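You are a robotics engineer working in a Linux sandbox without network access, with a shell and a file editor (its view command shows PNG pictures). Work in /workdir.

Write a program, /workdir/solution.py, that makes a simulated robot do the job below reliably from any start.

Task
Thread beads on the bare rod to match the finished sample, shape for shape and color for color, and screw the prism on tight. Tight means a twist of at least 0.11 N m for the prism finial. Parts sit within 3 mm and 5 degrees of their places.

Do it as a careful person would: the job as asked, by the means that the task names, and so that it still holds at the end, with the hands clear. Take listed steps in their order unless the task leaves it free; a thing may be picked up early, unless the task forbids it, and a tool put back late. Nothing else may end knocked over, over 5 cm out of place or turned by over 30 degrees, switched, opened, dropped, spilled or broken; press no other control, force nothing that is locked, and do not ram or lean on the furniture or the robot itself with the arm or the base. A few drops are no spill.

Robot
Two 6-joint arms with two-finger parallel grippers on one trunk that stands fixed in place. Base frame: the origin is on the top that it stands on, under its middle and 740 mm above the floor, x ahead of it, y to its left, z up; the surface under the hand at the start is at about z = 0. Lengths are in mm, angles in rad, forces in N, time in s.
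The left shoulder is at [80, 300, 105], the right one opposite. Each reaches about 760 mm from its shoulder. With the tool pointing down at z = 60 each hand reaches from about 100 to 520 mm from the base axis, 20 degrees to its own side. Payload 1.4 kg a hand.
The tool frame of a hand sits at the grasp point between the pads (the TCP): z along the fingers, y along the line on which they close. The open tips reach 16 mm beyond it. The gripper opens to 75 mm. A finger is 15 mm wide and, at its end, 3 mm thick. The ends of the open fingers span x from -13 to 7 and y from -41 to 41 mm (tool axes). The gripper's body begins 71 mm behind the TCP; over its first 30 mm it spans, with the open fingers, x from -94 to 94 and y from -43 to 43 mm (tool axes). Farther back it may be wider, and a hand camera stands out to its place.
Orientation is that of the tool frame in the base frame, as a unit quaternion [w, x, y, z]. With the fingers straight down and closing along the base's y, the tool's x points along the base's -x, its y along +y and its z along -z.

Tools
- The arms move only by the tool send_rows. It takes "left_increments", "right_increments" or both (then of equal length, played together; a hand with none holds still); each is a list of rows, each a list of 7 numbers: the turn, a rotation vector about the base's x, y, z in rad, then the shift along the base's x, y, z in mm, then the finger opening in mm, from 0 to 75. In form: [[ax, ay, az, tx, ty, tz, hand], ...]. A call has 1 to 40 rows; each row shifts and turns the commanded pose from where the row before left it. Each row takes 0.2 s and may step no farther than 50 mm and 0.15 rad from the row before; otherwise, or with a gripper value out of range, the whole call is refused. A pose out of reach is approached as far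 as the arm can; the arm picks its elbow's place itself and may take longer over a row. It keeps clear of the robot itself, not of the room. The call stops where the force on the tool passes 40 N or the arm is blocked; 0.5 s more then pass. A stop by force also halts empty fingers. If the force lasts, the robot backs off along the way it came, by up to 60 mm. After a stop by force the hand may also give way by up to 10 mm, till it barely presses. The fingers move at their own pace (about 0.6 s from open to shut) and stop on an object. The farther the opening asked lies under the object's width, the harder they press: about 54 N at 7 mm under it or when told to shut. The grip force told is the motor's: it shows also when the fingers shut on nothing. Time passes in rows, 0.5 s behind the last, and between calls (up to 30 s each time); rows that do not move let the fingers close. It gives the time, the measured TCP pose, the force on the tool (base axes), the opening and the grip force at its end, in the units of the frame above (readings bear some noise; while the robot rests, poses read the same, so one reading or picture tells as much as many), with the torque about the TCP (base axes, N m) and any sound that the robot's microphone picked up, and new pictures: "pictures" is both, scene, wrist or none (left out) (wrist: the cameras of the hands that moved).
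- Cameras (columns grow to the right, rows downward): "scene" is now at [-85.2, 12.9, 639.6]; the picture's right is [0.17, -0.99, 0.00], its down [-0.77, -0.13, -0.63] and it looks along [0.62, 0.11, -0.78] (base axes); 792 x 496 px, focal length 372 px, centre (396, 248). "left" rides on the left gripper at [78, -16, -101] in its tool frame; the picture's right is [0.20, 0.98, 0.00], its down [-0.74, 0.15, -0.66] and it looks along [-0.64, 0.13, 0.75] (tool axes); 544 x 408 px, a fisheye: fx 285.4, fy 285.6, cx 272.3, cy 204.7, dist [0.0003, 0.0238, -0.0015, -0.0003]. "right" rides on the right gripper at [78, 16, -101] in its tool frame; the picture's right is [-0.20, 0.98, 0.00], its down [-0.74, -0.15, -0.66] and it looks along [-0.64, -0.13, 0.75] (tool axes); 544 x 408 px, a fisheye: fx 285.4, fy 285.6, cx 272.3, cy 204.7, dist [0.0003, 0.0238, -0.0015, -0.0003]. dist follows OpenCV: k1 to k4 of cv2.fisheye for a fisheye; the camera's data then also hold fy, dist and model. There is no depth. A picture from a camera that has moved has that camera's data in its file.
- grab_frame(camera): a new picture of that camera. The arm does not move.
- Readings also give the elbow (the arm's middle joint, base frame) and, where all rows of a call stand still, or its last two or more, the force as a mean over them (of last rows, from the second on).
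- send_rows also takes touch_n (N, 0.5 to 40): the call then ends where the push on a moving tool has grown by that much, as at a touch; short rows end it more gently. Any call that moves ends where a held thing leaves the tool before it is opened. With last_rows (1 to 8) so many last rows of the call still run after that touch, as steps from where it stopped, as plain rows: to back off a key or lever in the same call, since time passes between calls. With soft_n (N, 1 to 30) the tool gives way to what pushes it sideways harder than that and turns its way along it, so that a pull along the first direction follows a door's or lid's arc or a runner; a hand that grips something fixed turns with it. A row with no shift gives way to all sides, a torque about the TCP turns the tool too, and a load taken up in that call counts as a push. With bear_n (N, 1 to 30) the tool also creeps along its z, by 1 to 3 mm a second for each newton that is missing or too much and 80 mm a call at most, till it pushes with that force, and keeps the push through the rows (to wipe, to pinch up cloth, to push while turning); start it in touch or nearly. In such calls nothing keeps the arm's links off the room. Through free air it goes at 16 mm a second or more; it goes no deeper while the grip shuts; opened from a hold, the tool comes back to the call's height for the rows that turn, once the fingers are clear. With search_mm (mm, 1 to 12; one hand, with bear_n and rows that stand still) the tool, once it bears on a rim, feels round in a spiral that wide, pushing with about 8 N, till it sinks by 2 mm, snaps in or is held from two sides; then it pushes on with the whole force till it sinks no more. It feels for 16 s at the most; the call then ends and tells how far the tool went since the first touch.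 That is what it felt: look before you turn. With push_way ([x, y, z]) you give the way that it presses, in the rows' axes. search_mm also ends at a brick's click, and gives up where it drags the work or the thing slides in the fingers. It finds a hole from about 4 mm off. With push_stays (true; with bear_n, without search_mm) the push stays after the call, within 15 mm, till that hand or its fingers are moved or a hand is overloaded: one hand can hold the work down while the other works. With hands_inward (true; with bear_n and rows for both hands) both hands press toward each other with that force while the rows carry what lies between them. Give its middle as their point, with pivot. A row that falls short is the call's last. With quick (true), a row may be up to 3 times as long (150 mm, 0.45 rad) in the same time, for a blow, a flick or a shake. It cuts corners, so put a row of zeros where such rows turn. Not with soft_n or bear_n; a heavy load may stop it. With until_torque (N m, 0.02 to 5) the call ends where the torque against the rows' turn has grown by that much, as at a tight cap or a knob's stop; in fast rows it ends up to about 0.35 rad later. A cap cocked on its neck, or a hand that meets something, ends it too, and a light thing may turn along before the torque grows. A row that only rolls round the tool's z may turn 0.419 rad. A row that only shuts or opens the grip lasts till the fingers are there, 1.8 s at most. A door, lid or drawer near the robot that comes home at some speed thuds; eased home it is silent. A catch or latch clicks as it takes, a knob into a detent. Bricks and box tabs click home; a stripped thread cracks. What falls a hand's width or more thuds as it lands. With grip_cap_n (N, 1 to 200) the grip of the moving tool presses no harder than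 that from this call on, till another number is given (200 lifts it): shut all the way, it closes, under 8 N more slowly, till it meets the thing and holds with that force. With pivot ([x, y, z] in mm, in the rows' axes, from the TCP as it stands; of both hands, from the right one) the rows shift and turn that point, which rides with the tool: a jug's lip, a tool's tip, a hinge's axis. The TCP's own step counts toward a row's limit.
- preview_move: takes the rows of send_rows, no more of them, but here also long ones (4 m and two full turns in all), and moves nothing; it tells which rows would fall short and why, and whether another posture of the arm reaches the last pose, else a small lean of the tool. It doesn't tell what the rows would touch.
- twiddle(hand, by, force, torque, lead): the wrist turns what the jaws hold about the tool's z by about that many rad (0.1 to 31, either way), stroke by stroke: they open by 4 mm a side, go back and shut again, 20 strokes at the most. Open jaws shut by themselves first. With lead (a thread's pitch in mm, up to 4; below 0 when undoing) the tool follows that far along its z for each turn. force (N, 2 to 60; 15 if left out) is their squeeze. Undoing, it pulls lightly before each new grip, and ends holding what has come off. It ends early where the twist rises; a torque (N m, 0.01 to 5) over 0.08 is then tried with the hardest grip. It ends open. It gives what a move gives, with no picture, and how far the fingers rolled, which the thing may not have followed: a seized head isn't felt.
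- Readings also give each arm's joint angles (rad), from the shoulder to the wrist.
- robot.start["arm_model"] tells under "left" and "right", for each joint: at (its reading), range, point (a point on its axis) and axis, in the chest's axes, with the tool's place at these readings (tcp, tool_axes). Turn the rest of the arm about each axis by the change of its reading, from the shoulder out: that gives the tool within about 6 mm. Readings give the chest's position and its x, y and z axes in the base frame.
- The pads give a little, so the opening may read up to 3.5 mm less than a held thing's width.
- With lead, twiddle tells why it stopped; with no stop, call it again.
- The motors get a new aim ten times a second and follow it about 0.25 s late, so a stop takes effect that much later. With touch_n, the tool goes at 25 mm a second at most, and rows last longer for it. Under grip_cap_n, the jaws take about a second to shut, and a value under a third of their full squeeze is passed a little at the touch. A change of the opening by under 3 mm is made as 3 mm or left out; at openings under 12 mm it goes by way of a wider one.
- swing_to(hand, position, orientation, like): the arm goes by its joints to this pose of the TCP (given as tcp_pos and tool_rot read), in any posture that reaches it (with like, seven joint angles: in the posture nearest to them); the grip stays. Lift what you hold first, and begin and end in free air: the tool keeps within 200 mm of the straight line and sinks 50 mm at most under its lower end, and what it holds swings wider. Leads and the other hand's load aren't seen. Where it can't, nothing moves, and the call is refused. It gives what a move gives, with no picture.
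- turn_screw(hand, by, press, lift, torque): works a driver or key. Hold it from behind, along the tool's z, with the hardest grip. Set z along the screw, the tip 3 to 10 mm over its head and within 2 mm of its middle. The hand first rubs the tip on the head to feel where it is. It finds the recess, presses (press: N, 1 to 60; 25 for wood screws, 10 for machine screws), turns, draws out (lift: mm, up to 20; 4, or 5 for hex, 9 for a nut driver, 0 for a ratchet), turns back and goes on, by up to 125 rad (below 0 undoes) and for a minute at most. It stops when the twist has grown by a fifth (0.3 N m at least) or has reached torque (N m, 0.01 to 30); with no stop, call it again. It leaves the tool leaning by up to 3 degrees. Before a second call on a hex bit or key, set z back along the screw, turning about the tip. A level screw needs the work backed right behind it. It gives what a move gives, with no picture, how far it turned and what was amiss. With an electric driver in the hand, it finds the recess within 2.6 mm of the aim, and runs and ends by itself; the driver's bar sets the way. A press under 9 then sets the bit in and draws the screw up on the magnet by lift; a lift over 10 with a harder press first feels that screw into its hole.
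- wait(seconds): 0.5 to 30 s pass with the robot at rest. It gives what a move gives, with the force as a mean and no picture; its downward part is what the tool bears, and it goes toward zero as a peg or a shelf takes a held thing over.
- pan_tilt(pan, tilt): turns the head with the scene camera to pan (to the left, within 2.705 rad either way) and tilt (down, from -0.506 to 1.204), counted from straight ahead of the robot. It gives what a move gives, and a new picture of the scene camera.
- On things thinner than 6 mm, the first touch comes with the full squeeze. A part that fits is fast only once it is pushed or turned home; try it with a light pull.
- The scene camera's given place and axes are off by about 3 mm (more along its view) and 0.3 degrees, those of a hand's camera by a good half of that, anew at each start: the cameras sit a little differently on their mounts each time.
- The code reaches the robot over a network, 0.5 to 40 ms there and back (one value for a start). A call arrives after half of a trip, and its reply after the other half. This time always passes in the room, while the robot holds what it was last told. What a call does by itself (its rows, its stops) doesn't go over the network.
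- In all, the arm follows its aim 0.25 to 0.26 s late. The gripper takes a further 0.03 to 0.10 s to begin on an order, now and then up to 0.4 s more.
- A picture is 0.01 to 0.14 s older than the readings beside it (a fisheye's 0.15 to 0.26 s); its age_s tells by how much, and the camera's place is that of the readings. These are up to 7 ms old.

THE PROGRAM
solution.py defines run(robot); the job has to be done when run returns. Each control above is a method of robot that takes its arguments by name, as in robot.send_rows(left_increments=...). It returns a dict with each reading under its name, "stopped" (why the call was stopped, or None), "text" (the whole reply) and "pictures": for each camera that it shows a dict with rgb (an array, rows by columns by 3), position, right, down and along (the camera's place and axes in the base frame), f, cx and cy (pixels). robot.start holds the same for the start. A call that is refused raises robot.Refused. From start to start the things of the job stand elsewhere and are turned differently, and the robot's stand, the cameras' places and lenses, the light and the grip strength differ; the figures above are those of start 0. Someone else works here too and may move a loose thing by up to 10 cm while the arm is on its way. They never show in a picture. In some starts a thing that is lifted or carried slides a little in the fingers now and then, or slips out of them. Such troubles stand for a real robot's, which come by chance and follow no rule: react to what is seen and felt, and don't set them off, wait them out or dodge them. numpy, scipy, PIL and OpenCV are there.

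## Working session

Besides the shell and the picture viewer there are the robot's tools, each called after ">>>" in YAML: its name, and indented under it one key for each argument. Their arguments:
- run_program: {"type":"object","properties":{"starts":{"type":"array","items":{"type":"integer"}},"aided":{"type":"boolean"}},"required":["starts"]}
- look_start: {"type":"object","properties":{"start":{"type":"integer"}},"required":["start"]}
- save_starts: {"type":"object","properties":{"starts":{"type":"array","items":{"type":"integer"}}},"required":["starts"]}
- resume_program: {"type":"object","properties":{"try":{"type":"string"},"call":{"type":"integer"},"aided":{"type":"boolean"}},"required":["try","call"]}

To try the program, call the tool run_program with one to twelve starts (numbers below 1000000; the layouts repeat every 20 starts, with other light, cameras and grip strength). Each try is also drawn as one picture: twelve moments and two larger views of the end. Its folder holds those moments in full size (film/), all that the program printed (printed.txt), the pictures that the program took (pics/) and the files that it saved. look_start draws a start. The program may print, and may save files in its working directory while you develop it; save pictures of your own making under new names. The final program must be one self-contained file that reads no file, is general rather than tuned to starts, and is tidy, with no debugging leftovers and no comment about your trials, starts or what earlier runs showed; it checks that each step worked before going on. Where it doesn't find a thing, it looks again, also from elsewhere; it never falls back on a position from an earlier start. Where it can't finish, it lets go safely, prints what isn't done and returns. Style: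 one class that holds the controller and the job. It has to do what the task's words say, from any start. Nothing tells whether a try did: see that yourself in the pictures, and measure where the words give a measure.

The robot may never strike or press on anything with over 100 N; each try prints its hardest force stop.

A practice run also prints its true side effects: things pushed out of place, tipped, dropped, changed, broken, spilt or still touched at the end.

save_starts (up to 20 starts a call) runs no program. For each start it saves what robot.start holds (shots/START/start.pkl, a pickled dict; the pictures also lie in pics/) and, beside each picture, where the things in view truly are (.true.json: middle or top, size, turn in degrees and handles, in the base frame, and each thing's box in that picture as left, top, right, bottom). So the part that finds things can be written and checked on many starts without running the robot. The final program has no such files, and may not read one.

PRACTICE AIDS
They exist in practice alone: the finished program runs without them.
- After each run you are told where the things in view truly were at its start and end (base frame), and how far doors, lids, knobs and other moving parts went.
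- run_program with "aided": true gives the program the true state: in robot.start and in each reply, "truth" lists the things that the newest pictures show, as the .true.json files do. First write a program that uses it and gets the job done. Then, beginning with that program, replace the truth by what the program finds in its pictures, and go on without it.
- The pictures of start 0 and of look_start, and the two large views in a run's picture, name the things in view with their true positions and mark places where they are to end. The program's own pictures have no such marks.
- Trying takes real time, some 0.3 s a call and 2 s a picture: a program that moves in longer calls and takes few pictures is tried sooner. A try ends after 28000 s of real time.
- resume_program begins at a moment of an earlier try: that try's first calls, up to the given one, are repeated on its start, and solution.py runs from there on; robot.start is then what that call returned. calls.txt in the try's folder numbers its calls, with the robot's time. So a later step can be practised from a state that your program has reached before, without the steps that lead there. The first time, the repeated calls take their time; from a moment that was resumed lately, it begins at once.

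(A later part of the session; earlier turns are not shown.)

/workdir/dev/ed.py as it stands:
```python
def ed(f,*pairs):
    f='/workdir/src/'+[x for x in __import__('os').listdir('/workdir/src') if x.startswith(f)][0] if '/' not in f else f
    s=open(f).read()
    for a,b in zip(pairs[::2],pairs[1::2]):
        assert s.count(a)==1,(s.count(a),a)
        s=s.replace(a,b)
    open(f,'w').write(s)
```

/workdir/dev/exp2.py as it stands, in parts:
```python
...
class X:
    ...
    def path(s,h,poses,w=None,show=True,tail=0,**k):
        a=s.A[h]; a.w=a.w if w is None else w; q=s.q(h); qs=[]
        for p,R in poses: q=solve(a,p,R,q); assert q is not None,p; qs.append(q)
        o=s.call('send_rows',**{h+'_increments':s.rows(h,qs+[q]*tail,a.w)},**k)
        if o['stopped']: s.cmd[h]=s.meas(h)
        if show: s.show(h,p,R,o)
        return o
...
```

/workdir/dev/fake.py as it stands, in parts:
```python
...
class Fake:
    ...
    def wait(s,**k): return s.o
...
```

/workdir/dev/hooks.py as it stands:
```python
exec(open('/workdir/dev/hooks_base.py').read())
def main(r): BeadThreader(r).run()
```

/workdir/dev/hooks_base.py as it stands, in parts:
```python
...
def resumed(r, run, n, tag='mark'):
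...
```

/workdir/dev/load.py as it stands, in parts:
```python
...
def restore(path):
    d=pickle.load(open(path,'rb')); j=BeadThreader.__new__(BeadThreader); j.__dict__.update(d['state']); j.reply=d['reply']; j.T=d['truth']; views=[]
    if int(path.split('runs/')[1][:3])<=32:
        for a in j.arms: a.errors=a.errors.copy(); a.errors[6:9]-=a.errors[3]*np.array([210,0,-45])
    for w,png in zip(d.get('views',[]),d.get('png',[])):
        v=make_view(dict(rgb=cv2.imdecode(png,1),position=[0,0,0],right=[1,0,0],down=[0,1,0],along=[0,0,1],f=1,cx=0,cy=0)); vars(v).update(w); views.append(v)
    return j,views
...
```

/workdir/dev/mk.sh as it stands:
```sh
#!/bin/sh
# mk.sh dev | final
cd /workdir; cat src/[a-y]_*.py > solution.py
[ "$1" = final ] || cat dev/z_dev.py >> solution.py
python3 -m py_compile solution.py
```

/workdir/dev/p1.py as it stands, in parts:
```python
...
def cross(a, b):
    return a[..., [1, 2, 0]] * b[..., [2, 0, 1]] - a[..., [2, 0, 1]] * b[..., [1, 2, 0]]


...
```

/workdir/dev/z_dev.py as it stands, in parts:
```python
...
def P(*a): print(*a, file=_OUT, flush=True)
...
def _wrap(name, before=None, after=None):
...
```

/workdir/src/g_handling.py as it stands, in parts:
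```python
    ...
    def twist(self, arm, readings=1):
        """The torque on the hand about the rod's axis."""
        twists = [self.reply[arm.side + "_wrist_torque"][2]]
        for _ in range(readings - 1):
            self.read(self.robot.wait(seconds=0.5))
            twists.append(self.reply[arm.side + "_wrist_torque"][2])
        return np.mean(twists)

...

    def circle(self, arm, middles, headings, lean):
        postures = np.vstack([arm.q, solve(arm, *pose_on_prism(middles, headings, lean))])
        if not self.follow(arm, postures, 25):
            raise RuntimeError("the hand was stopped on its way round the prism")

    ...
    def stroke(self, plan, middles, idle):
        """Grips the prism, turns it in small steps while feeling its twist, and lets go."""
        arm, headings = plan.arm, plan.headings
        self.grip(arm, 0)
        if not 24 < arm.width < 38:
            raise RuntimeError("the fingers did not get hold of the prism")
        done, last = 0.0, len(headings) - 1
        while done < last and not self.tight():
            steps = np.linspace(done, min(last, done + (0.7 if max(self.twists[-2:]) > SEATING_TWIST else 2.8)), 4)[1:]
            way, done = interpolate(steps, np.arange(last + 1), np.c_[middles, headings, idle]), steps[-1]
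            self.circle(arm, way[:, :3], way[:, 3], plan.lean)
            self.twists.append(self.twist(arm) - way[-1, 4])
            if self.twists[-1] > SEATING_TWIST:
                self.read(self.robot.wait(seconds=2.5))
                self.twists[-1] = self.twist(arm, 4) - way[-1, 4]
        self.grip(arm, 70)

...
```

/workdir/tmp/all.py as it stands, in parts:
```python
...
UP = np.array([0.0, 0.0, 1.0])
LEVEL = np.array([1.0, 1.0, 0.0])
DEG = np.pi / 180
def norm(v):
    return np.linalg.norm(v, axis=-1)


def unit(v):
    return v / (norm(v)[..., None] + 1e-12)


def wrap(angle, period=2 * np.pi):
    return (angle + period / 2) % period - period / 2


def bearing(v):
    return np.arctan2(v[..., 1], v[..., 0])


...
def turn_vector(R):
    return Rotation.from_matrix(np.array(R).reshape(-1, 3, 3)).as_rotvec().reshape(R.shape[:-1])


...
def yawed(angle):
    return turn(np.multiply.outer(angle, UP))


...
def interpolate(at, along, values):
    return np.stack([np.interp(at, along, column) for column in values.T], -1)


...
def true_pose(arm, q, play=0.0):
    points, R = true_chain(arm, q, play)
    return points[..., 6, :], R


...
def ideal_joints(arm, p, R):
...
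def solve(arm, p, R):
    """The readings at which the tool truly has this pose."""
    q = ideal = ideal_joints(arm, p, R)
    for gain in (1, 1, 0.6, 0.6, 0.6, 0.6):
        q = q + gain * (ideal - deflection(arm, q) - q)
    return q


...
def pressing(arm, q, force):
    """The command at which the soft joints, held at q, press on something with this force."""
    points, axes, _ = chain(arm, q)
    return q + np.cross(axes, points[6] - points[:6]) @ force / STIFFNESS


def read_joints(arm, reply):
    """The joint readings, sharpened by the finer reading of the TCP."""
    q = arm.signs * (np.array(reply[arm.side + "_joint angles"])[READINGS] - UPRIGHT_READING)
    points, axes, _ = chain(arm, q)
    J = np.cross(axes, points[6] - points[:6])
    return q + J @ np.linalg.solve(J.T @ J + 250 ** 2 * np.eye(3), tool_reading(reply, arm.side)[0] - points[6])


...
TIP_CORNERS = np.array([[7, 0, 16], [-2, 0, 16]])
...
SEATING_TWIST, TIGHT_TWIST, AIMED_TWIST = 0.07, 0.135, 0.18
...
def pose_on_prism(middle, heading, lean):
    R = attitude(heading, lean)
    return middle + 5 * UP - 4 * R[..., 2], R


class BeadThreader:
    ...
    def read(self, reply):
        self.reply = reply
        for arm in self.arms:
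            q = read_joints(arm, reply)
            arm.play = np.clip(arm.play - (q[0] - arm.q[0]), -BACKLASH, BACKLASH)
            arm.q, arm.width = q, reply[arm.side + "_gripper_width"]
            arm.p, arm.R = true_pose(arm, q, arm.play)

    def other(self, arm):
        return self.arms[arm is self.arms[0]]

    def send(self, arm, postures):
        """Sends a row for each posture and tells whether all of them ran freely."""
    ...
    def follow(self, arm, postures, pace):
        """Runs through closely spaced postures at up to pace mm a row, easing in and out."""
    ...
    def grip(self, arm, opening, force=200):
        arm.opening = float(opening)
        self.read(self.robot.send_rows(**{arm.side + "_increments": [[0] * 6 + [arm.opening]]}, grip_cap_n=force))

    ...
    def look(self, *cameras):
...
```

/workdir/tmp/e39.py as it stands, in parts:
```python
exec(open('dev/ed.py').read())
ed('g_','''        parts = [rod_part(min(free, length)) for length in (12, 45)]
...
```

View /workdir/runs/042_start13000/film.png

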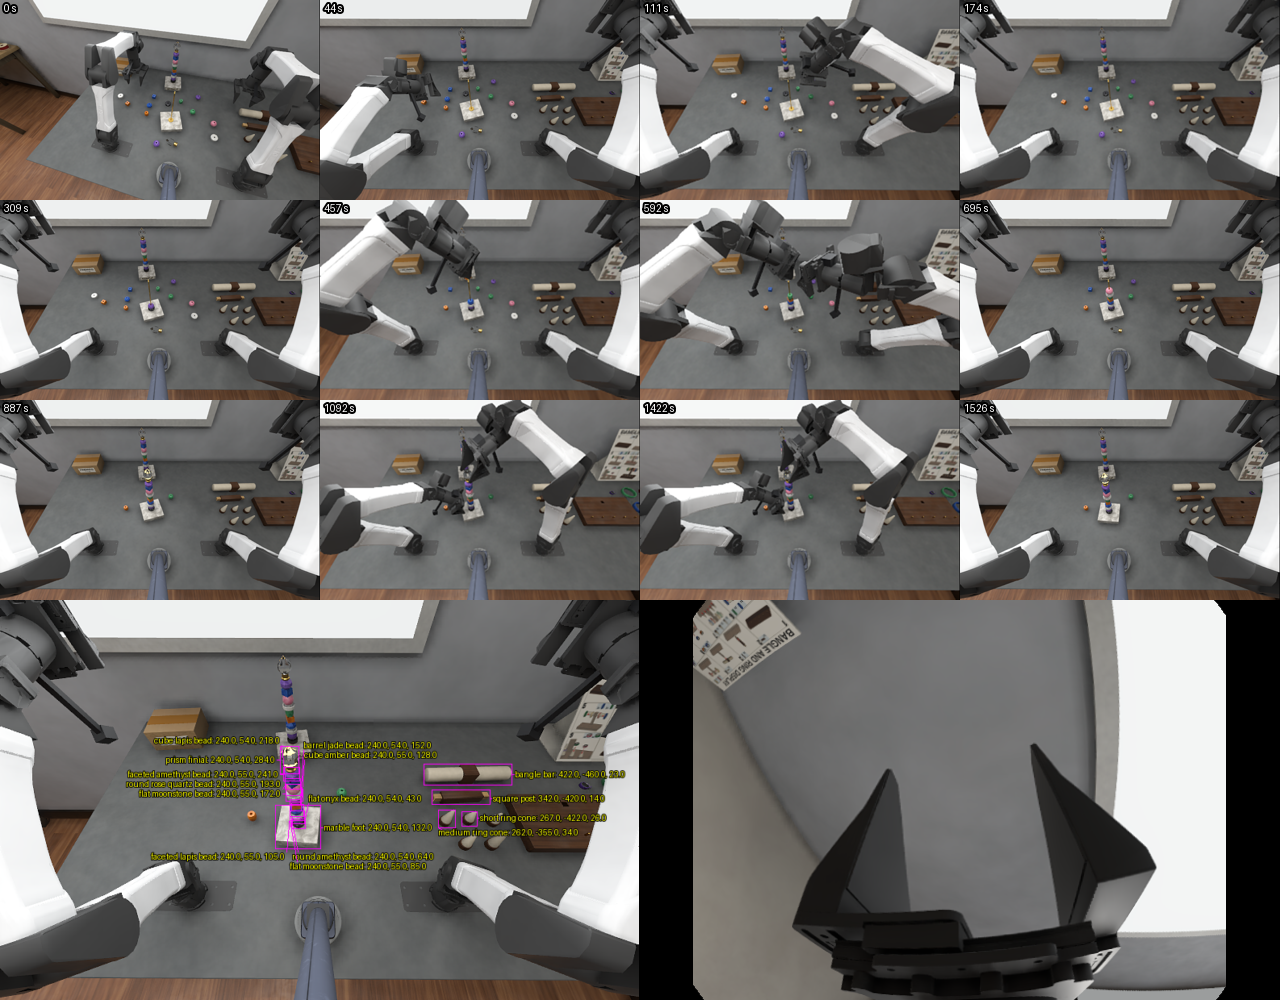

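```bash
cd /workdir && cat > tmp/piv.py <<'E'
exec(open('dev/load.py').read())
np.set_printoptions(precision=1)
for run in sorted(glob.glob('runs/039_*')+glob.glob('runs/041_*')):
    S=sorted(glob.glob(run+'/st/*_stroke.pkl'))
    if not S: continue
    L=pickle.load(open(f'{run}/log.pkl','rb')); d=pickle.load(open(S[-1],'rb')); j,_=restore(S[-1]); plan=d['args'][0]
    a=[x for x in j.arms if x.side!=plan.arm.side][0]; b=j.other(a)
    W=[i for i,(n,k,o) in enumerate(L) if n=='wait' and k['seconds']>1]
    F=[(i,np.r_[t['centre'][:2],0],t['yaw']*DEG) for i,(n,k,o) in enumerate(L) for t in o.get('truth') or [] if t['name']=='marble foot']
    n0=int(os.path.basename(S[-1])[:4]); f0=[f for f in F if f[0]<=n0][-1]; f1=F[-1]
    def tips(o):
        q=read_joints(a,o); p,R=true_pose(a,q,a.play); w=o[a.side+'_gripper_width']
        return np.array([p+R@(TIP_CORNERS[0]+[0,s*(w/2+1),0]) for s in (1,-1)]),R,w
    t0,R0,w0=tips(L[n0][2]); t1,R1,w1=tips(L[W[-1]][2]); ang=wrap(f1[2]-f0[2]); Rf=yawed(f0[2])
    piv=np.linalg.solve((np.eye(3)-yawed(ang))[:2,:2],(f1[1]-f0[1])[:2]) if abs(ang)>3*DEG else np.zeros(2)
    loc=lambda p:((p*LEVEL-f0[1])@Rf)[...,:2].round().astype(int).tolist()
    o=L[W[-1]][2]
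    print(run[9:].ljust(10),a.side[0],f'turn {ang/DEG:3.0f}','tips',loc(t0),'z',t0[:,2],'piv',loc(np.r_[piv,0]+f0[1]),'hand yaw %.1f'%(turn_vector(R1@R0.T)[2]/DEG),'w',w0,w1,'Fturn',np.array(o[b.side+'_force']),'Troll %.2f'%(np.array(L[n0][2][a.side+'_wrist_torque'])@unit(np.cross(R0[:,1],UP))))
E
python3 tmp/piv.py
```

```text
start120   l turn -10 tips [[0, 42], [-42, -3]] z [28.3 29. ] piv [-46, 33] hand yaw -0.0 w 60.1 60.1 Fturn [-0.2  0.1 -0.4] Troll 0.10
start121   r turn   0 tips [[9, 49], [-40, 11]] z [19.7 18.6] piv [0, 0] hand yaw 0.0 w 60.0 60.0 Fturn [-1.3 -0.1  2. ] Troll 0.13
start123   r turn   0 tips [[43, 11], [-8, 46]] z [28.7 28. ] piv [0, 0] hand yaw -0.0 w 60.0 60.0 Fturn [-0.2  1.   1.8] Troll 0.05
start124   r turn   0 tips [[-3, 44], [-37, -8]] z [27.3 26.2] piv [0, 0] hand yaw -0.0 w 60.2 60.2 Fturn [ 0.4 -2.4 -0.9] Troll 0.03
start128   r turn  -1 tips [[13, 39], [-42, 9]] z [24.4 24.9] piv [0, 0] hand yaw -0.0 w 60.0 60.0 Fturn [ 2.5 -2.7  0.5] Troll 0.06
start129   l turn -10 tips [[45, 7], [1, 50]] z [20.5 21.6] piv [45, 34] hand yaw 0.1 w 60.0 60.0 Fturn [-3.8 -4.1  1.5] Troll -0.14
start130   r turn -10 tips [[-11, -45], [45, -17]] z [18.7 18.2] piv [-5, 43] hand yaw -0.0 w 60.2 60.2 Fturn [-1.6  0.8  0.5] Troll 0.02
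start131   l turn  -4 tips [[43, -7], [16, 48]] z [22.1 23.4] piv [47, 43] hand yaw -0.0 w 60.0 60.0 Fturn [-2.2 -3.6  1.4] Troll 0.00
start135   r turn  -8 tips [[14, -36], [38, 21]] z [22.7 22.8] piv [40, 39] hand yaw -0.0 w 60.1 60.1 Fturn [-1.3  2.3  1. ] Troll -0.12
start136   r turn   0 tips [[28, -36], [38, 26]] z [25.  24.1] piv [0, 0] hand yaw 0.0 w 60.1 60.1 Fturn [-1.2  0.   1.3] Troll 0.06
start137   l turn  -5 tips [[34, -28], [28, 34]] z [22.  22.9] piv [36, -36] hand yaw 0.1 w 60.2 60.2 Fturn [-3.9 -2.3  1.5] Troll 0.07
start138   l turn  -2 tips [[-4, 33], [-27, -25]] z [22.3 23.4] piv [0, 0] hand yaw -0.0 w 60.5 60.5 Fturn [-0.3 -1.5  2.4] Troll -0.02
start12017 l turn -10 tips [[37, -29], [31, 33]] z [22.5 23.3] piv [36, -40] hand yaw -0.1 w 60.1 60.1 Fturn [-3.7 -0.4  1.2] Troll -0.02
start200   l turn  -1 tips [[-32, 33], [-48, -27]] z [24.9 26.4] piv [0, 0] hand yaw 0.0 w 60.0 60.0 Fturn [-2.1 -3.3  0.3] Troll 0.04
start201   r turn   0 tips [[6, 42], [-47, 11]] z [21.2 20.5] piv [0, 0] hand yaw 0.0 w 60.2 60.2 Fturn [ 0.4 -3.7 -0.1] Troll 0.11
start204   r turn  -2 tips [[-7, 46], [-38, -9]] z [28.4 27.3] piv [0, 0] hand yaw 0.0 w 60.5 60.5 Fturn [-1.9  2.5  0.1] Troll -0.02
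start208   r turn  -5 tips [[6, 39], [-48, 8]] z [25.5 25.7] piv [-42, -41] hand yaw -0.0 w 60.0 60.0 Fturn [ 0.3 -0.1  0.9] Troll 0.02
start209   l turn  -4 tips [[42, 11], [-5, 51]] z [20.3 21.1] piv [37, 36] hand yaw 0.0 w 59.8 59.8 Fturn [-2.8 -3.5  1.5] Troll -0.08
start211   l turn  -5 tips [[49, 1], [14, 52]] z [23.7 24.6] piv [59, 42] hand yaw 0.2 w 60.1 60.1 Fturn [-2.2 -3.6  0.9] Troll 0.02
start215   r turn  -8 tips [[21, -32], [34, 28]] z [27.3 27. ] piv [5, 36] hand yaw 0.1 w 60.0 60.0 Fturn [ 1.1 -1.9  1. ] Troll -0.01
start218   l turn  -9 tips [[-25, 38], [-37, -23]] z [22.5 23.3] piv [-43, 45] hand yaw 0.1 w 60.1 60.1 Fturn [-3.3 -2.2 -0.5] Troll 0.04
start6012  r turn  -1 tips [[-27, 37], [-37, -24]] z [28.4 28.7] piv [0, 0] hand yaw 0.0 w 59.8 59.8 Fturn [ 0.2 -2.9 -0.7] Troll 0.13
start9016  r turn  -5 tips [[26, -32], [39, 28]] z [24.5 23.6] piv [45, 47] hand yaw 0.0 w 60.2 60.2 Fturn [-0.7  1.4  2.1] Troll 0.08
```

```bash
cd /workdir && for r in 041_start12017 039_start120 039_start130 041_start218; do ls runs/$r/st/*_stroke.pkl | tail -1; done
cat > dev/hooks_hold.py <<'E'
exec(open('/workdir/dev/hooks_base.py').read())
def main(r):
    run, n, extra = open('/workdir/tmp/hold.txt').read().split()
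    j = resumed(r, run, int(n), 'stroke'); plan, middles, idle = j.extra
    a = j.other(plan.arm); q = ideal_joints(a, *a.aim)
    P('q', a.q / DEG, 'cmd', q / DEG, 'limits', a.low / DEG, a.high / DEG, a.p, j.reply[a.side + '_force'])
    ok = j.send(a, [q + pressing(a, a.q, -f * UP) - a.q for f in np.linspace(0, float(extra), 10)])
    P(ok, 'cmd', ideal_joints(a, *a.aim) / DEG, a.p, j.reply[a.side + '_force'], j.reply[a.side + '_wrist_torque'])
    j.look(a, plan.arm)
    def after(j, t, arm, n=1):
        if n > 1: P('   foot', r.T['marble foot'][0]['centre'], r.T['marble foot'][0]['yaw'], 'prism', r.T['prism finial'][0]['yaw'], a.p, j.reply[a.side + '_force'], j.reply[arm.side + '_force'])
    _wrap('twist', after=after)
    j.stroke(plan, middles, idle); P([round(float(t), 2) for t in j.twists[-9:]])
    j.look(a, plan.arm)
E
cp dev/hooks_hold.py dev/hooks.py; n=$(ls runs/041_start12017/st/*_stroke.pkl | tail -1 | sed 's/.*st.0*//; s/_.*//'); ls runs/041_start12017/st/*_stroke.pkl | tail -1 | xargs basename | cut -c1-4 | sed 's/^0*//' | xargs -I{} echo 041_start12017 {} 12 > tmp/hold.txt; cat tmp/hold.txt; sh dev/mk.sh dev
```

```text
runs/041_start12017/st/0949_stroke.pkl
runs/039_start120/st/0918_stroke.pkl
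runs/039_start130/st/1122_stroke.pkl
runs/041_start218/st/0963_stroke.pkl
041_start12017 949 12
```

>>> resume_program:
  try: "041_start12017"
  call: 949
  aided: true

```text
start 12017: the program ran to its end; ended at 1665 s after 69 calls; force stops 0; side effects: catcher foot is still touched; picture: runs/043_start12017/film.png
truly, at the start (base frame, mm): marble foot middle [468.0, -30.0, 132.0], turned 111.0 degrees; flat onyx bead middle [274.0, -222.0, 7.0], turned -179.0 degrees; round amethyst bead middle [272.0, -150.0, 14.0], turned -115.0 degrees; flat moonstone bead middle [185.0, -209.0, 7.0], turned 34.0 degrees; faceted lapis bead middle [183.0, -62.0, 13.0], turned 75.0 degrees; cube amber bead middle [143.0, 24.0, 11.0], turned 10.0 degrees; barrel jade bead middle [241.0, 61.0, 13.0], turned -31.0 degrees; flat moonstone bead middle [337.0, -99.0, 7.0], turned 163.0 degrees; round rose quartz bead middle [263.0, -312.0, 14.0], turned -4.0 degrees; cube lapis bead middle [389.0, 134.0, 11.0], turned -102.0 degrees; faceted amethyst bead middle [382.0, -283.0, 13.0], turned -94.0 degrees; prism finial middle [335.0, -14.0, 17.0], turned 38.0 degrees; round jade bead middle [404.0, -168.0, 14.0], turned -154.0 degrees; medium ring cone middle [312.0, -455.0, 34.0], turned -90.0 degrees; barrel amber bead middle [323.0, 89.0, 13.0], turned -53.0 degrees; square post middle [392.0, -520.0, 14.0], turned 4.0 degrees
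truly, at the end (base frame, mm): marble foot middle [463.0, -22.0, 132.0], turned 43.0 degrees; flat onyx bead middle [463.0, -22.0, 43.0], turned -175.0 degrees; round amethyst bead middle [464.0, -22.0, 64.0], turned -135.0 degrees; flat moonstone bead middle [464.0, -22.0, 85.0], turned 23.0 degrees; faceted lapis bead middle [463.0, -22.0, 105.0], turned -54.0 degrees; cube amber bead middle [463.0, -22.0, 128.0], turned -84.0 degrees; barrel jade bead middle [463.0, -21.0, 152.0], turned -116.0 degrees; flat moonstone bead middle [464.0, -21.0, 172.0], turned 101.0 degrees; round rose quartz bead middle [464.0, -21.0, 193.0], turned 21.0 degrees; cube lapis bead middle [463.0, -21.0, 218.0], turned 105.0 degrees; faceted amethyst bead middle [464.0, -21.0, 241.0], turned -103.0 degrees; prism finial middle [463.0, -22.0, 284.0], turned 34.0 degrees; barrel amber bead middle [323.0, 89.0, 13.0], turned -53.0 degrees; round jade bead middle [404.0, -168.0, 14.0], turned -154.0 degrees; finished sample middle [583.0, 126.0, 158.0], turned -95.0 degrees; supply carton middle [657.0, 390.0, 40.0], turned -86.0 degrees
```

```bash
cd /workdir && grep -v 'stops so far' $(ls -d runs/* | tail -1)/out.txt | cut -c1-220; cp final_v2.py solution.py
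```

```text
q [-30.8  21.  110.9   0.1  26.4  22.1] cmd [-30.7  27.4 115.3  17.   21.9  22.2] limits [-108.9  -57.3   25.8  -85.7  -77.3 -115.7] [108.9 114.6 154.7  85.7  77.3 115.7] [449.3   8.3  38.6] [-0.7, -0.8, 19.2]
  [950] TEXT ['stopped in row 10 (left hand): the arm was blocked (hand on something outside); the commanded pose is now the measured one']
False cmd [-30.7  20.8 110.8  -2.1  27.2  22.4] [454.7   2.6  47.2] [-1.8, 0.6, 0.4] [0.02, -0.03, 0.0]
[959]   twist 0.16 59
   foot [461.0, -26.0, 132.0] 101.0 prism 106.0 [454.    3.   46.7] [-1.4, 1.1, 3.8] [-1.8, 0.0, 1.3]
[964]   twist 0.132 52
   foot [458.0, -22.0, 132.0] 95.0 prism 100.0 [453.9   3.   46.7] [-0.6, 0.3, 4.1] [-2.2, 0.5, 2.2]
[969]   twist 0.105 46
   foot [457.0, -18.0, 132.0] 91.0 prism 94.0 [453.5   3.2  46.6] [-0.4, -0.4, 2.9] [-0.8, 3.0, 1.1]
[974]   twist 0.172 38
   foot [460.0, -19.0, 132.0] 85.0 prism 86.0 [453.6   3.1  46.7] [-0.8, 0.1, 2.1] [-2.5, 1.0, 1.0]
[979]   twist 0.12 31
   foot [461.0, -20.0, 132.0] 81.0 prism 78.0 [453.7   3.1  46.8] [-0.2, 0.1, 2.6] [0.1, 2.6, 0.6]
[984]   twist 0.14 23
   foot [466.0, -26.0, 132.0] 73.0 prism 70.0 [453.5   3.1  46.8] [-0.7, 0.2, 3.3] [2.1, 2.1, 0.3]
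[989]   twist 0.085 16
   foot [463.0, -25.0, 132.0] 68.0 prism 64.0 [453.5   3.2  46.8] [-0.2, 1.0, 2.5] [-1.5, 0.7, -1.0]
[994]   twist 0.13 9
   foot [463.0, -24.0, 132.0] 61.0 prism 57.0 [453.4   3.3  46.8] [-0.6, 0.4, 2.2] [0.4, 0.0, 0.0]
[999]   twist 0.082 2
   foot [462.0, -21.0, 132.0] 56.0 prism 50.0 [453.5   3.2  46.8] [-0.4, -0.3, 2.1] [-0.7, 1.3, -0.5]
[1004]   twist 0.11 -5
   foot [463.0, -22.0, 132.0] 51.0 prism 43.0 [453.5   3.2  46.8] [0.1, 0.5, 2.5] [0.5, 1.7, -0.3]
[1009]   twist 0.112 -12
   foot [463.0, -22.0, 132.0] 45.0 prism 36.0 [453.5   3.2  46.8] [-0.7, 1.1, 3.5] [0.4, 0.7, 0.9]
[1014]   twist 0.068 -14
   foot [463.0, -22.0, 132.0] 43.0 prism 34.0 [453.5   3.2  46.8] [-0.7, 0.4, 2.2] [0.3, 1.0, 0.0]
[0.16, 0.1, 0.12, 0.07, 0.11, 0.06, 0.09, 0.09, 0.05]
calls 1018 real 360 cpu 2
```

```bash
cd /workdir && md5sum solution.py final_v2.py; cat > tmp/cr.py <<'E'
exec(open('dev/load.py').read())
ims=[]
for run in ('041_start12017','039_start120','039_start130','041_start218'):
    L=pickle.load(open(f'runs/{run}/log.pkl','rb')); S=sorted(glob.glob(f'runs/{run}/st/*_stroke.pkl'))[-1]; n0=int(os.path.basename(S)[:4]); h=pickle.load(open(S,'rb'))['args'][0].arm.side
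    line=[]
    for n,k,o in L[n0:][-36:-4]:
        T={t['name']:t for t in o.get('truth') or []}
        if 'marble foot' in T: line.append(('\n  >' if n=='send_rows' else '')+f"{T['marble foot']['yaw']:.0f}/{T['prism finial']['yaw']:.0f}/{o[h+'_wrist_torque'][2]:.2f}"+(str(o[h+'_force']) if n=='send_rows' else ''))
    print(run,' '.join(line))
E
python3 tmp/cr.py; ls runs/043_start12017/pics | tail; python3 - <<'E'
import cv2,glob,numpy as np
f=sorted(glob.glob('/workdir/runs/043_start12017/pics/*.png'))[-4:]; I=[cv2.imread(x) for x in f]
cv2.imwrite('/workdir/tmp/m.png',np.vstack([np.hstack(I[:2]),np.hstack(I[2:])]))
E
```

```text
030f35e8f462ecc48bf9a897060ed7de  solution.py
030f35e8f462ecc48bf9a897060ed7de  final_v2.py
041_start12017 
  >111/131/0.02[1.0, 1.6, -0.5] 
  >111/105/0.35[0.3, -1.8, 2.0] 111/104/0.17 111/104/0.14 111/104/0.16 111/104/0.14 
  >108/99/0.34[-0.3, -0.5, 1.6] 108/98/0.21 108/98/0.19 108/98/0.14 108/98/0.13 
  >105/92/0.78[1.3, -0.7, 2.3] 105/91/0.24 105/91/0.19 105/91/0.17 105/91/0.18 
  >101/86/0.23[-3.6, -1.3, 0.0] 101/85/0.22 101/85/0.19 101/85/0.24 101/85/0.16 
  >101/85/0.08[0.0, 0.2, 0.2] 
  >101/85/0.03[0.2, -0.8, 0.9] 
  >101/85/0.02[-1.0, 0.1, -0.5] 
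  >101/85/-0.01[0.2, 0.3, 0.7]
039_start120 -73/176/0.21 -73/175/0.15 -73/175/0.17 
  >-73/169/0.33[1.6, -2.2, 1.4] -73/168/0.18 -73/168/0.15 -73/168/0.17 -73/168/0.17 
  >-75/161/0.13[0.2, -2.1, -0.6] -75/161/0.01 -75/161/0.00 -75/161/0.02 -75/161/0.04 
  >-78/156/0.22[-1.0, -1.6, -0.7] -78/156/0.11 -78/156/0.13 -78/156/0.10 -78/156/0.12 
  >-81/150/0.61[0.3, -1.8, -0.3] -81/149/0.31 -81/149/0.24 -81/149/0.21 -81/149/0.21 
  >-83/143/0.40[-0.3, -0.4, -1.7] -83/143/0.25 -83/143/0.21 -83/143/0.19 -83/143/0.22 
  >-83/143/0.02[-0.6, -0.2, -0.9] 
  >-83/143/0.05[0.1, -0.4, -0.5] 
  >-83/143/0.00[0.8, 0.4, 0.9] 
  >-83/143/0.00[0.2, -0.1, -0.1]
039_start130 -25/-159/0.14 -25/-159/0.11 -25/-159/0.15 
  >-25/-166/0.29[0.4, -2.1, -0.2] -26/-167/0.15 -26/-167/0.18 -26/-167/0.19 -26/-167/0.14 
  >-26/-173/0.36[0.1, -1.7, 0.9] -26/-173/0.21 -26/-173/0.18 -26/-174/0.19 -26/-174/0.17 
  >-29/180/0.38[1.2, -2.8, 0.4] -29/179/0.21 -29/179/0.18 -29/179/0.17 -29/179/0.19 
  >-31/172/0.56[-4.3, -4.7, 0.8] -31/172/0.15 -31/172/0.16 -31/172/0.18 -31/172/0.18 
  >-35/167/0.32[-3.2, -0.7, 0.4] -35/166/0.24 -35/166/0.19 -35/166/0.19 -35/166/0.22 
  >-35/166/0.01[-0.6, 0.4, 0.0] 
  >-35/166/0.02[-0.4, 0.4, 0.0] 
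  >-35/166/-0.03[-0.2, 0.1, -0.4] 
  >-35/166/-0.01[0.2, -0.1, -0.1]
041_start218 -64/69/0.13 -64/69/0.11 -64/69/0.15 
  >-65/62/0.65[1.6, -1.9, 2.5] -65/62/0.15 -65/62/0.19 -65/62/0.14 -65/62/0.16 
  >-66/56/0.36[-1.0, -1.5, 1.6] -66/55/0.19 -66/55/0.16 -66/55/0.15 -66/55/0.15 
  >-69/49/0.25[-3.2, -2.3, 1.2] -69/49/0.20 -69/49/0.16 -69/49/0.14 -69/49/0.15 
  >-72/43/0.66[-0.3, -0.9, 1.3] -72/43/0.22 -72/43/0.20 -72/43/0.19 -72/42/0.14 
  >-72/36/0.35[-0.5, 0.6, -0.7] -72/36/0.35 -72/36/0.25 -72/36/0.21 -72/36/0.18 
  >-72/36/0.04[-0.5, 0.2, 0.0] 
  >-72/36/0.01[-0.2, -0.6, -1.2] 
  >-72/36/0.01[0.3, -0.2, -0.8] 
  >-72/36/0.00[-0.1, 0.9, -0.4]
1015_left.json
1015_left.png
1016_right.json
1016_right.png
1081_left.json
1081_left.png
1082_right.json
1082_right.png
```

View /workdir/tmp/m.png

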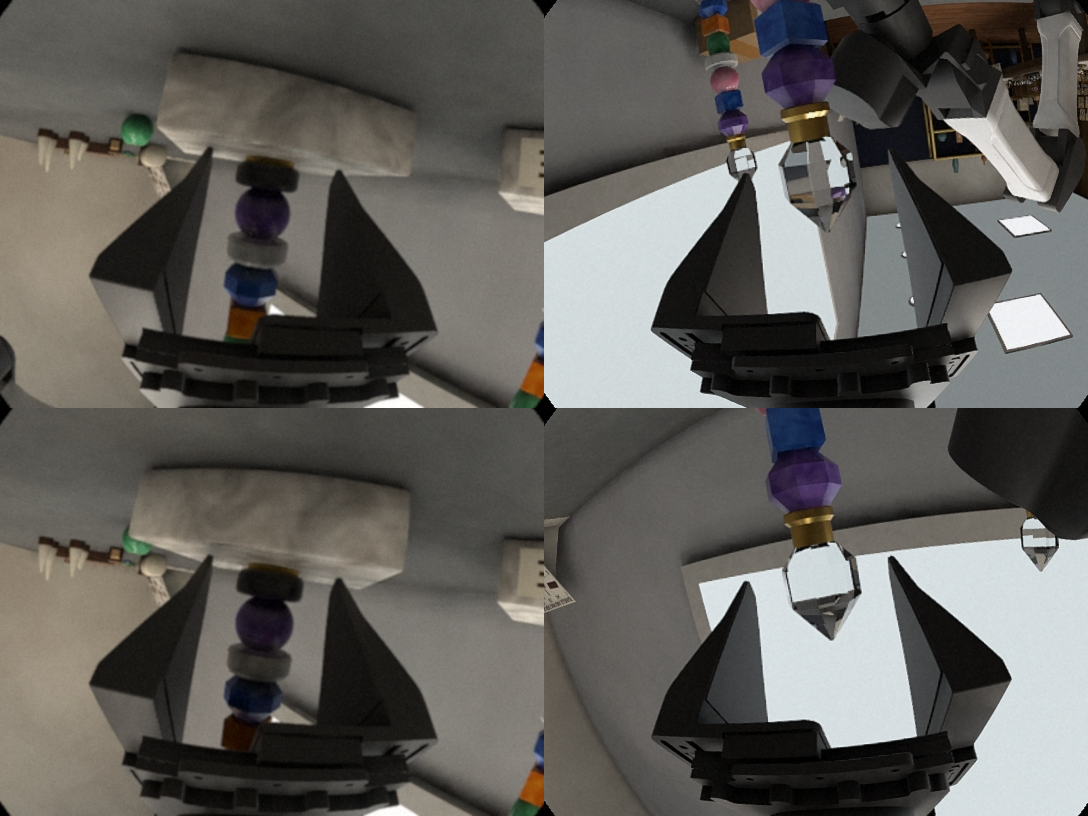

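```bash
cd /workdir && python3 - <<'E'
exec(open('dev/ed.py').read())
ed('g_','''    def circle(self, arm, middles, headings, lean):''','''    def circle(self, arm, middles, headings, lean, pace=25):''',
'''        if not self.follow(arm, postures, 25):''','''        if not self.follow(arm, postures, pace):''',
'''            steps = np.linspace(done, min(last, done + (0.7 if max(self.twists[-2:]) > SEATING_TWIST else 2.8)), 4)[1:]
''','''            step, pace = (0.7, 1.5) if max(self.twists[-2:]) > SEATING_TWIST else (2.8, 25)
            steps = np.linspace(done, min(last, done + step), 4)[1:]
''',
'''            self.circle(arm, way[:, :3], way[:, 3], plan.lean)''','''            self.circle(arm, way[:, :3], way[:, 3], plan.lean, pace)''')
E
echo 041_start12017 949 0 > tmp/hold.txt; sh dev/mk.sh dev
```

```text
(no output)
```

>>> resume_program:
  try: "041_start12017"
  call: 949
  aided: true

```text
start 12017: the program ran to its end; ended at 1626 s after 32 calls; force stops 0; side effects: catcher foot is still touched; picture: runs/044_start12017/film.png
truly, at the start (base frame, mm): marble foot middle [468.0, -30.0, 132.0], turned 111.0 degrees; flat onyx bead middle [274.0, -222.0, 7.0], turned -179.0 degrees; round amethyst bead middle [272.0, -150.0, 14.0], turned -115.0 degrees; flat moonstone bead middle [185.0, -209.0, 7.0], turned 34.0 degrees; faceted lapis bead middle [183.0, -62.0, 13.0], turned 75.0 degrees; cube amber bead middle [143.0, 24.0, 11.0], turned 10.0 degrees; barrel jade bead middle [241.0, 61.0, 13.0], turned -31.0 degrees; flat moonstone bead middle [337.0, -99.0, 7.0], turned 163.0 degrees; round rose quartz bead middle [263.0, -312.0, 14.0], turned -4.0 degrees; cube lapis bead middle [389.0, 134.0, 11.0], turned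 -102.0 degrees; faceted amethyst bead middle [382.0, -283.0, 13.0], turned -94.0 degrees; prism finial middle [335.0, -14.0, 17.0], turned 38.0 degrees; round jade bead middle [404.0, -168.0, 14.0], turned -154.0 degrees; medium ring cone middle [312.0, -455.0, 34.0], turned -90.0 degrees; barrel amber bead middle [323.0, 89.0, 13.0], turned -53.0 degrees; square post middle [392.0, -520.0, 14.0], turned 4.0 degrees
truly, at the end (base frame, mm): marble foot middle [459.0, -25.0, 132.0], turned 101.0 degrees; flat onyx bead middle [460.0, -25.0, 43.0], turned -117.0 degrees; round amethyst bead middle [460.0, -25.0, 64.0], turned -77.0 degrees; flat moonstone bead middle [460.0, -25.0, 85.0], turned 81.0 degrees; faceted lapis bead middle [459.0, -25.0, 105.0], turned 4.0 degrees; cube amber bead middle [460.0, -25.0, 128.0], turned -26.0 degrees; barrel jade bead middle [459.0, -25.0, 152.0], turned -58.0 degrees; flat moonstone bead middle [459.0, -24.0, 172.0], turned 159.0 degrees; round rose quartz bead middle [459.0, -24.0, 193.0], turned 79.0 degrees; cube lapis bead middle [459.0, -24.0, 218.0], turned 163.0 degrees; faceted amethyst bead middle [459.0, -24.0, 241.0], turned -45.0 degrees; prism finial middle [459.0, -25.0, 284.0], turned 86.0 degrees; barrel amber bead middle [323.0, 89.0, 13.0], turned -53.0 degrees; finished sample middle [583.0, 126.0, 158.0], turned -95.0 degrees; round jade bead middle [404.0, -168.0, 14.0], turned -154.0 degrees; supply carton middle [657.0, 390.0, 40.0], turned -86.0 degrees
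```

```bash
cd /workdir && cp final_v2.py solution.py; cat > dev/cr.py <<'E'
import pickle,sys,glob
run=sorted(glob.glob('runs/*'))[-1]; L=pickle.load(open(f'{run}/log.pkl','rb')); n0=int(open('tmp/hold.txt').read().split()[1]); line=[]
h=[k for n,k,o in L if 'grip_cap_n' in k][-1]; h='left' if 'left_increments' in h else 'right'
for n,k,o in L[n0+4:]:
    T={t['name']:t for t in o.get('truth') or []}
    if 'marble foot' in T and h+'_force' in o: line.append(('\n  >' if n=='send_rows' else '')+f"{T['marble foot']['yaw']:.0f}/{T['prism finial']['yaw']:.0f}/{o[h+'_wrist_torque'][2]:.2f}"+(str(o[h+'_force']) if n=='send_rows' else ''))
print(run,' '.join(line)); print(open(run+'/out.txt').read().split('\n')[-3])
E
python3 dev/cr.py
```

```text
runs/044_start12017 
  >111/130/-0.02[1.7, 0.8, 1.4] 
  >111/105/0.79[3.3, -1.4, 1.0] 111/104/0.26 111/104/0.20 111/104/0.17 111/104/0.19 
  >108/98/0.19[-2.7, -2.6, 0.8] 
  >108/98/0.22[-2.6, -2.1, 0.8] 108/98/0.18 108/98/0.15 108/98/0.16 108/98/0.15 
  >105/93/0.34[-3.9, -2.5, 1.0] 
  >105/92/0.31[-4.1, -1.6, 1.1] 105/92/0.23 105/92/0.19 105/92/0.20 105/92/0.19 
  >101/87/0.32[-2.3, -1.7, 0.2] 
  >101/86/0.44[-4.2, -1.7, 1.9] 101/86/0.26 101/86/0.20 101/86/0.20 101/86/0.21 
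  >101/86/0.01[0.2, -0.5, -0.8] 101/86/0.04
[0.03, -0.0, -0.03, -0.01, 0.05, 0.19, 0.15, 0.19, 0.2]
```

```bash
cd /workdir && cp src_bak42/g_handling.py src/ && cat > tmp/tip.py <<'E'
exec(open('dev/load.py').read())
np.set_printoptions(precision=1)
for run in ('041_start12017','039_start120','039_start130','041_start208'):
    L=pickle.load(open(f'runs/{run}/log.pkl','rb')); S=sorted(glob.glob(f'runs/{run}/st/*_stroke.pkl'))[-1]; n0=int(os.path.basename(S)[:4]); plan,mid,idle=pickle.load(open(S,'rb'))['args']
    j,_=restore(S); b=[x for x in j.arms if x.side==plan.arm.side][0]; a=j.other(b); print(run,'holder at',(a.p-j.rod.p)[:2],'lean',plan.lean/DEG); c0=None
    for i,(n,k,o) in enumerate(L):
        if i>=n0-1 and (i<=n0 or (n=='wait' and k['seconds']>1) or 'grip_cap_n' in k):
            T={t['name']:t for t in o.get('truth') or []}
            if 'marble foot' not in T: continue
            c0=np.array(T['marble foot']['centre'])*LEVEL if c0 is None else c0
            p,R=true_pose(b,read_joints(b,o)); pa,Ra=true_pose(a,read_joints(a,o),a.play)
            print('  ',T['marble foot']['yaw'],'low',np.array(T['flat onyx bead']['centre'])-c0,'top',np.array(T['prism finial']['centre'])-c0,'hand',p+4*R[:,2]-c0,'holder',pa-a.p,o[a.side+'_force'])
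print(T['marble foot'])
E
python3 tmp/tip.py
```

```text
041_start12017 holder at [-22.1  37.1] lean 65.0
   111.0 low [ 1.  0. 43.] top [  0.   0. 284.] hand [  5.6   1.9 289.4] holder [0. 0. 0.] [0.1, 0.3, 19.6]
   111.0 low [ 1.  0. 43.] top [  0.   0. 284.] hand [  5.1   1.9 289.7] holder [0. 0. 0.] [-0.1, 0.2, 19.1]
   111.0 low [ 1.  0. 43.] top [  0.   0. 284.] hand [  5.    2.5 289.4] holder [0. 0. 0.] [0.0, -0.1, 17.2]
   108.0 low [-2.  1. 43.] top [ -2.   1. 284.] hand [  3.1   3.3 289.7] holder [0. 0. 0.] [0.0, -0.4, 18.0]
   105.0 low [-4.  2. 43.] top [ -4.   3. 284.] hand [  0.9   4.3 289.6] holder [-0.1 -0.  -0. ] [-0.1, 0.0, 17.9]
   101.0 low [-8.  5. 43.] top [ -8.   5. 284.] hand [ -1.7   5.8 289.7] holder [-0.2 -0.1 -0. ] [-1.2, 0.2, 17.2]
   101.0 low [-8.  5. 43.] top [ -8.   5. 284.] hand [  1.6   1.2 289.4] holder [-0.1 -0.   0. ] [-0.1, 0.4, 18.6]
   101.0 low [-8.  5. 43.] top [ -8.   5. 284.] hand [  1.6   1.2 289.4] holder [-0.1 -0.   0. ] [-0.3, -0.2, 19.8]
039_start120 holder at [16.9 34.7] lean 65.0Traceback (most recent call last):
  File "/workdir/tmp/tip.py", line 11, in <module>
    p,R=true_pose(b,read_joints(b,o)); pa,Ra=true_pose(a,read_joints(a,o),a.play)
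                    ~~~~~~~~~~~^^^^^
  File "/workdir/tmp/all.py", line 214, in read_joints
    q = arm.signs * (np.array(reply[arm.side + "_joint angles"])[READINGS] - UPRIGHT_READING)
                              ~~~~~^^^^^^^^^^^^^^^^^^^^^^^^^^^^
KeyError: 'right_joint angles'
```

```bash
cd /workdir && cat > tmp/drag.py <<'E'
exec(open('dev/load.py').read())
for run in sys.argv[1:]:
    S=sorted(glob.glob(f'{run}/st/*_stroke.pkl'))
    if not S: continue
    L=pickle.load(open(f'{run}/log.pkl','rb')); line=[]; worst=0; f0=None
    for s in S[-6:]:
        n0=int(os.path.basename(s)[:4]); plan,mid,idle=pickle.load(open(s,'rb'))['args'][:3]; j,_=restore(s); b=[x for x in j.arms if x.side==plan.arm.side][0]; hs=plan.headings
        for i in range(n0+1,len(L)):
            n,k,o=L[i]
            if 'grip_cap_n' in k: break
            T={t['name']:t for t in o.get('truth') or []}
            if L[i+1][0]!='send_rows' or 'marble foot' not in T: continue
            j.read(o); f0=T['marble foot']['yaw'] if f0 is None else f0
            hd=hs.mean()+wrap(bearing(b.R[:,2])-hs.mean()); d=norm((b.p+4*b.R[:,2]-interpolate(hd,hs[::-1],mid[::-1]))*LEVEL)
            if s==S[-1] and n=='wait': line.append(f"{d:.1f}/f{f0-T['marble foot']['yaw']:.0f}")
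            else: worst=max(worst,d)
    print(run[9:],f'free {worst:.1f} |',' '.join(line[-6:]))
E
python3 tmp/drag.py runs/039_* runs/041_*; echo 041_start12017 949 6 > tmp/hold.txt; sh dev/mk.sh dev
```

```text
start120 free 1.2 | 0.4/f0 0.7/f0 2.3/f2 4.3/f5 6.4/f8 7.9/f10
start121 free 2.3 | 0.9/f0 1.2/f0 1.2/f0 1.5/f0
start123 free 7.2 | 2.5/f0 4.4/f0 4.8/f0
start124 free 2.2 | 0.7/f0 0.4/f0 1.0/f0 1.6/f0 1.1/f0 1.1/f0
start128 free 1.6 | 0.2/f0 0.3/f0 0.3/f0 0.1/f0 0.8/f1 1.4/f1
start129 free 1.3 | 0.4/f0 0.5/f0 4.6/f5 7.7/f9 8.4/f10
start130 free 2.3 | 0.4/f0 0.1/f1 0.8/f1 2.6/f4 4.4/f6 6.4/f10
start131 free 2.7 | 0.9/f0 0.9/f0 1.2/f0 3.4/f2 5.4/f4
start135 free 2.0 | 0.3/f0 0.6/f0 1.4/f2 3.3/f5 4.8/f8
start136 free 2.5 | 0.4/f0 0.3/f0
start137 free 2.9 | 0.7/f1 0.7/f1 2.3/f3 3.4/f5
start138 free 2.4 | 1.1/f1 1.2/f1 1.3/f1 1.7/f2
start12017 free 2.5 | 0.8/f0 1.4/f3 4.0/f6 6.9/f10
start200 free 2.6 | 0.7/f0 0.3/f1 0.7/f1
start201 free 2.4 | 1.2/f0 1.4/f0 1.7/f0 1.9/f0 1.9/f0
start204 free 2.7 | 1.4/f0 1.4/f0 1.6/f0 1.2/f0 1.3/f2
start208 free 2.7 | 0.1/f0 0.9/f1 1.0/f1 2.1/f2 2.5/f3 4.5/f5
start209 free 1.7 | 0.3/f0 0.7/f0 3.2/f4
start211 free 2.9 | 0.3/f0 2.9/f2 5.2/f5
start215 free 2.9 | 0.7/f0 0.6/f1 1.5/f1 3.3/f1 0.6/f4 2.2/f8
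start218 free 2.7 | 1.3/f1 1.7/f2 2.7/f3 4.0/f6 7.1/f9 7.2/f9
start6012 free 1.5 | 0.4/f0 2.1/f0 2.0/f0 2.2/f1
start9016 free 2.9 | 1.0/f0 0.9/f0 1.8/f3 3.2/f5
```

>>> resume_program:
  try: "041_start12017"
  call: 949
  aided: true

```text
start 12017: the program ran to its end; ended at 1586 s after 19 calls; force stops 0; side effects: catcher foot is still touched; picture: runs/045_start12017/film.png
truly, at the start (base frame, mm): marble foot middle [468.0, -30.0, 132.0], turned 111.0 degrees; flat onyx bead middle [274.0, -222.0, 7.0], turned -179.0 degrees; round amethyst bead middle [272.0, -150.0, 14.0], turned -115.0 degrees; flat moonstone bead middle [185.0, -209.0, 7.0], turned 34.0 degrees; faceted lapis bead middle [183.0, -62.0, 13.0], turned 75.0 degrees; cube amber bead middle [143.0, 24.0, 11.0], turned 10.0 degrees; barrel jade bead middle [241.0, 61.0, 13.0], turned -31.0 degrees; flat moonstone bead middle [337.0, -99.0, 7.0], turned 163.0 degrees; round rose quartz bead middle [263.0, -312.0, 14.0], turned -4.0 degrees; cube lapis bead middle [389.0, 134.0, 11.0], turned -102.0 degrees; faceted amethyst bead middle [382.0, -283.0, 13.0], turned -94.0 degrees; prism finial middle [335.0, -14.0, 17.0], turned 38.0 degrees; round jade bead middle [404.0, -168.0, 14.0], turned -154.0 degrees; medium ring cone middle [312.0, -455.0, 34.0], turned -90.0 degrees; barrel amber bead middle [323.0, 89.0, 13.0], turned -53.0 degrees; square post middle [392.0, -520.0, 14.0], turned 4.0 degrees
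truly, at the end (base frame, mm): marble foot middle [466.0, -29.0, 132.0], turned 109.0 degrees; flat onyx bead middle [466.0, -30.0, 43.0], turned -109.0 degrees; round amethyst bead middle [466.0, -29.0, 64.0], turned -70.0 degrees; flat moonstone bead middle [466.0, -29.0, 85.0], turned 89.0 degrees; faceted lapis bead middle [466.0, -29.0, 105.0], turned 12.0 degrees; cube amber bead middle [466.0, -29.0, 128.0], turned -18.0 degrees; barrel jade bead middle [466.0, -29.0, 152.0], turned -50.0 degrees; flat moonstone bead middle [466.0, -29.0, 172.0], turned 167.0 degrees; round rose quartz bead middle [466.0, -29.0, 193.0], turned 88.0 degrees; cube lapis bead middle [466.0, -29.0, 218.0], turned 171.0 degrees; faceted amethyst bead middle [466.0, -29.0, 241.0], turned -37.0 degrees; prism finial middle [466.0, -29.0, 284.0], turned 98.0 degrees; barrel amber bead middle [323.0, 89.0, 13.0], turned -53.0 degrees; finished sample middle [583.0, 126.0, 158.0], turned -95.0 degrees; round jade bead middle [404.0, -168.0, 14.0], turned -154.0 degrees; supply carton middle [657.0, 390.0, 40.0], turned -86.0 degrees
```

```bash
cd /workdir && cp final_v2.py solution.py; python3 dev/cr.py; head -3 $(ls -d runs/* | tail -1)/out.txt | cut -c1-200
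```

```text
runs/045_start12017 
  >111/131/-0.01[-0.1, -1.5, -0.2] 
  >110/105/0.38[-1.4, -3.3, 0.3] 110/105/0.22 110/105/0.23 110/105/0.20 110/105/0.16 
  >109/98/0.34[-2.3, -3.2, -0.2] 109/98/0.23 109/98/0.24 109/98/0.19 109/98/0.20 
  >109/98/0.01[0.6, -0.6, 0.2] 109/98/0.02
[-0.01, 0.01, 0.03, -0.0, -0.03, -0.01, 0.05, 0.19, 0.2]
q [-30.8  21.  110.9   0.1  26.4  22.1] cmd [-30.7  27.4 115.3  17.   21.9  22.2] limits [-108.9  -57.3   25.8  -85.7  -77.3 -115.7] [108.9 114.6 154.7  85.7  77.3 115.7] [449.3   8.3  38.6] [-0.7, -0
True cmd [-30.7  29.4 116.9  22.   20.6  22.2] [447.1  10.7  32.5] [-1.5, 0.3, 23.0] [-0.11, -0.26, 0.02]
[959]   twist 0.202 58
```

```bash
cd /workdir && python3 - <<'E'
s=open('dev/hooks_hold.py').read()
s=s[:s.index("    j.look(a, plan.arm)")]+'''
    b = plan.arm; grip = j.grip; j.grip = lambda arm, o, *k: o == 0 and grip(arm, o)
    circle, last = j.circle, []
    j.circle = lambda arm, m, h, l: (last.append((m[-1], h[-1])), circle(arm, m, h, l))
    j.stroke(plan, middles, idle); P([round(float(t), 2) for t in j.twists[-5:]], 'idle', np.round(idle[:7] * 100))
    def st(): return f"{r.T['marble foot'][0]['yaw']:.0f}/{r.T['prism finial'][0]['yaw']:.0f}"
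    for k in range(4):
        j.read(r.wait(seconds=8)); P('REST', st(), round(np.mean([j.read(r.wait(seconds=0.5)) or j.twist(b) for _ in range(6)]), 3))
    m, h = last[-1]
    for d in (0.5, 1, 1.5, 2, 2.5, 3, 4, 5, 6, 8, 10, 13, 16, 20, 25, 30, 35, 40):
        j.send(b, np.linspace(ideal_joints(b, *b.aim), solve(b, *pose_on_prism(m, h + d * DEG, plan.lean)), 5)); t0 = j.twist(b)
        j.read(r.wait(seconds=6)); P('BACK', d, st(), t0, round(np.mean([j.read(r.wait(seconds=0.5)) or j.twist(b) for _ in range(6)]), 3), j.reply[b.side + '_force'])
'''
open('dev/hooks.py','w').write(s)
E
sh dev/mk.sh dev
```

```text
(no output)
```

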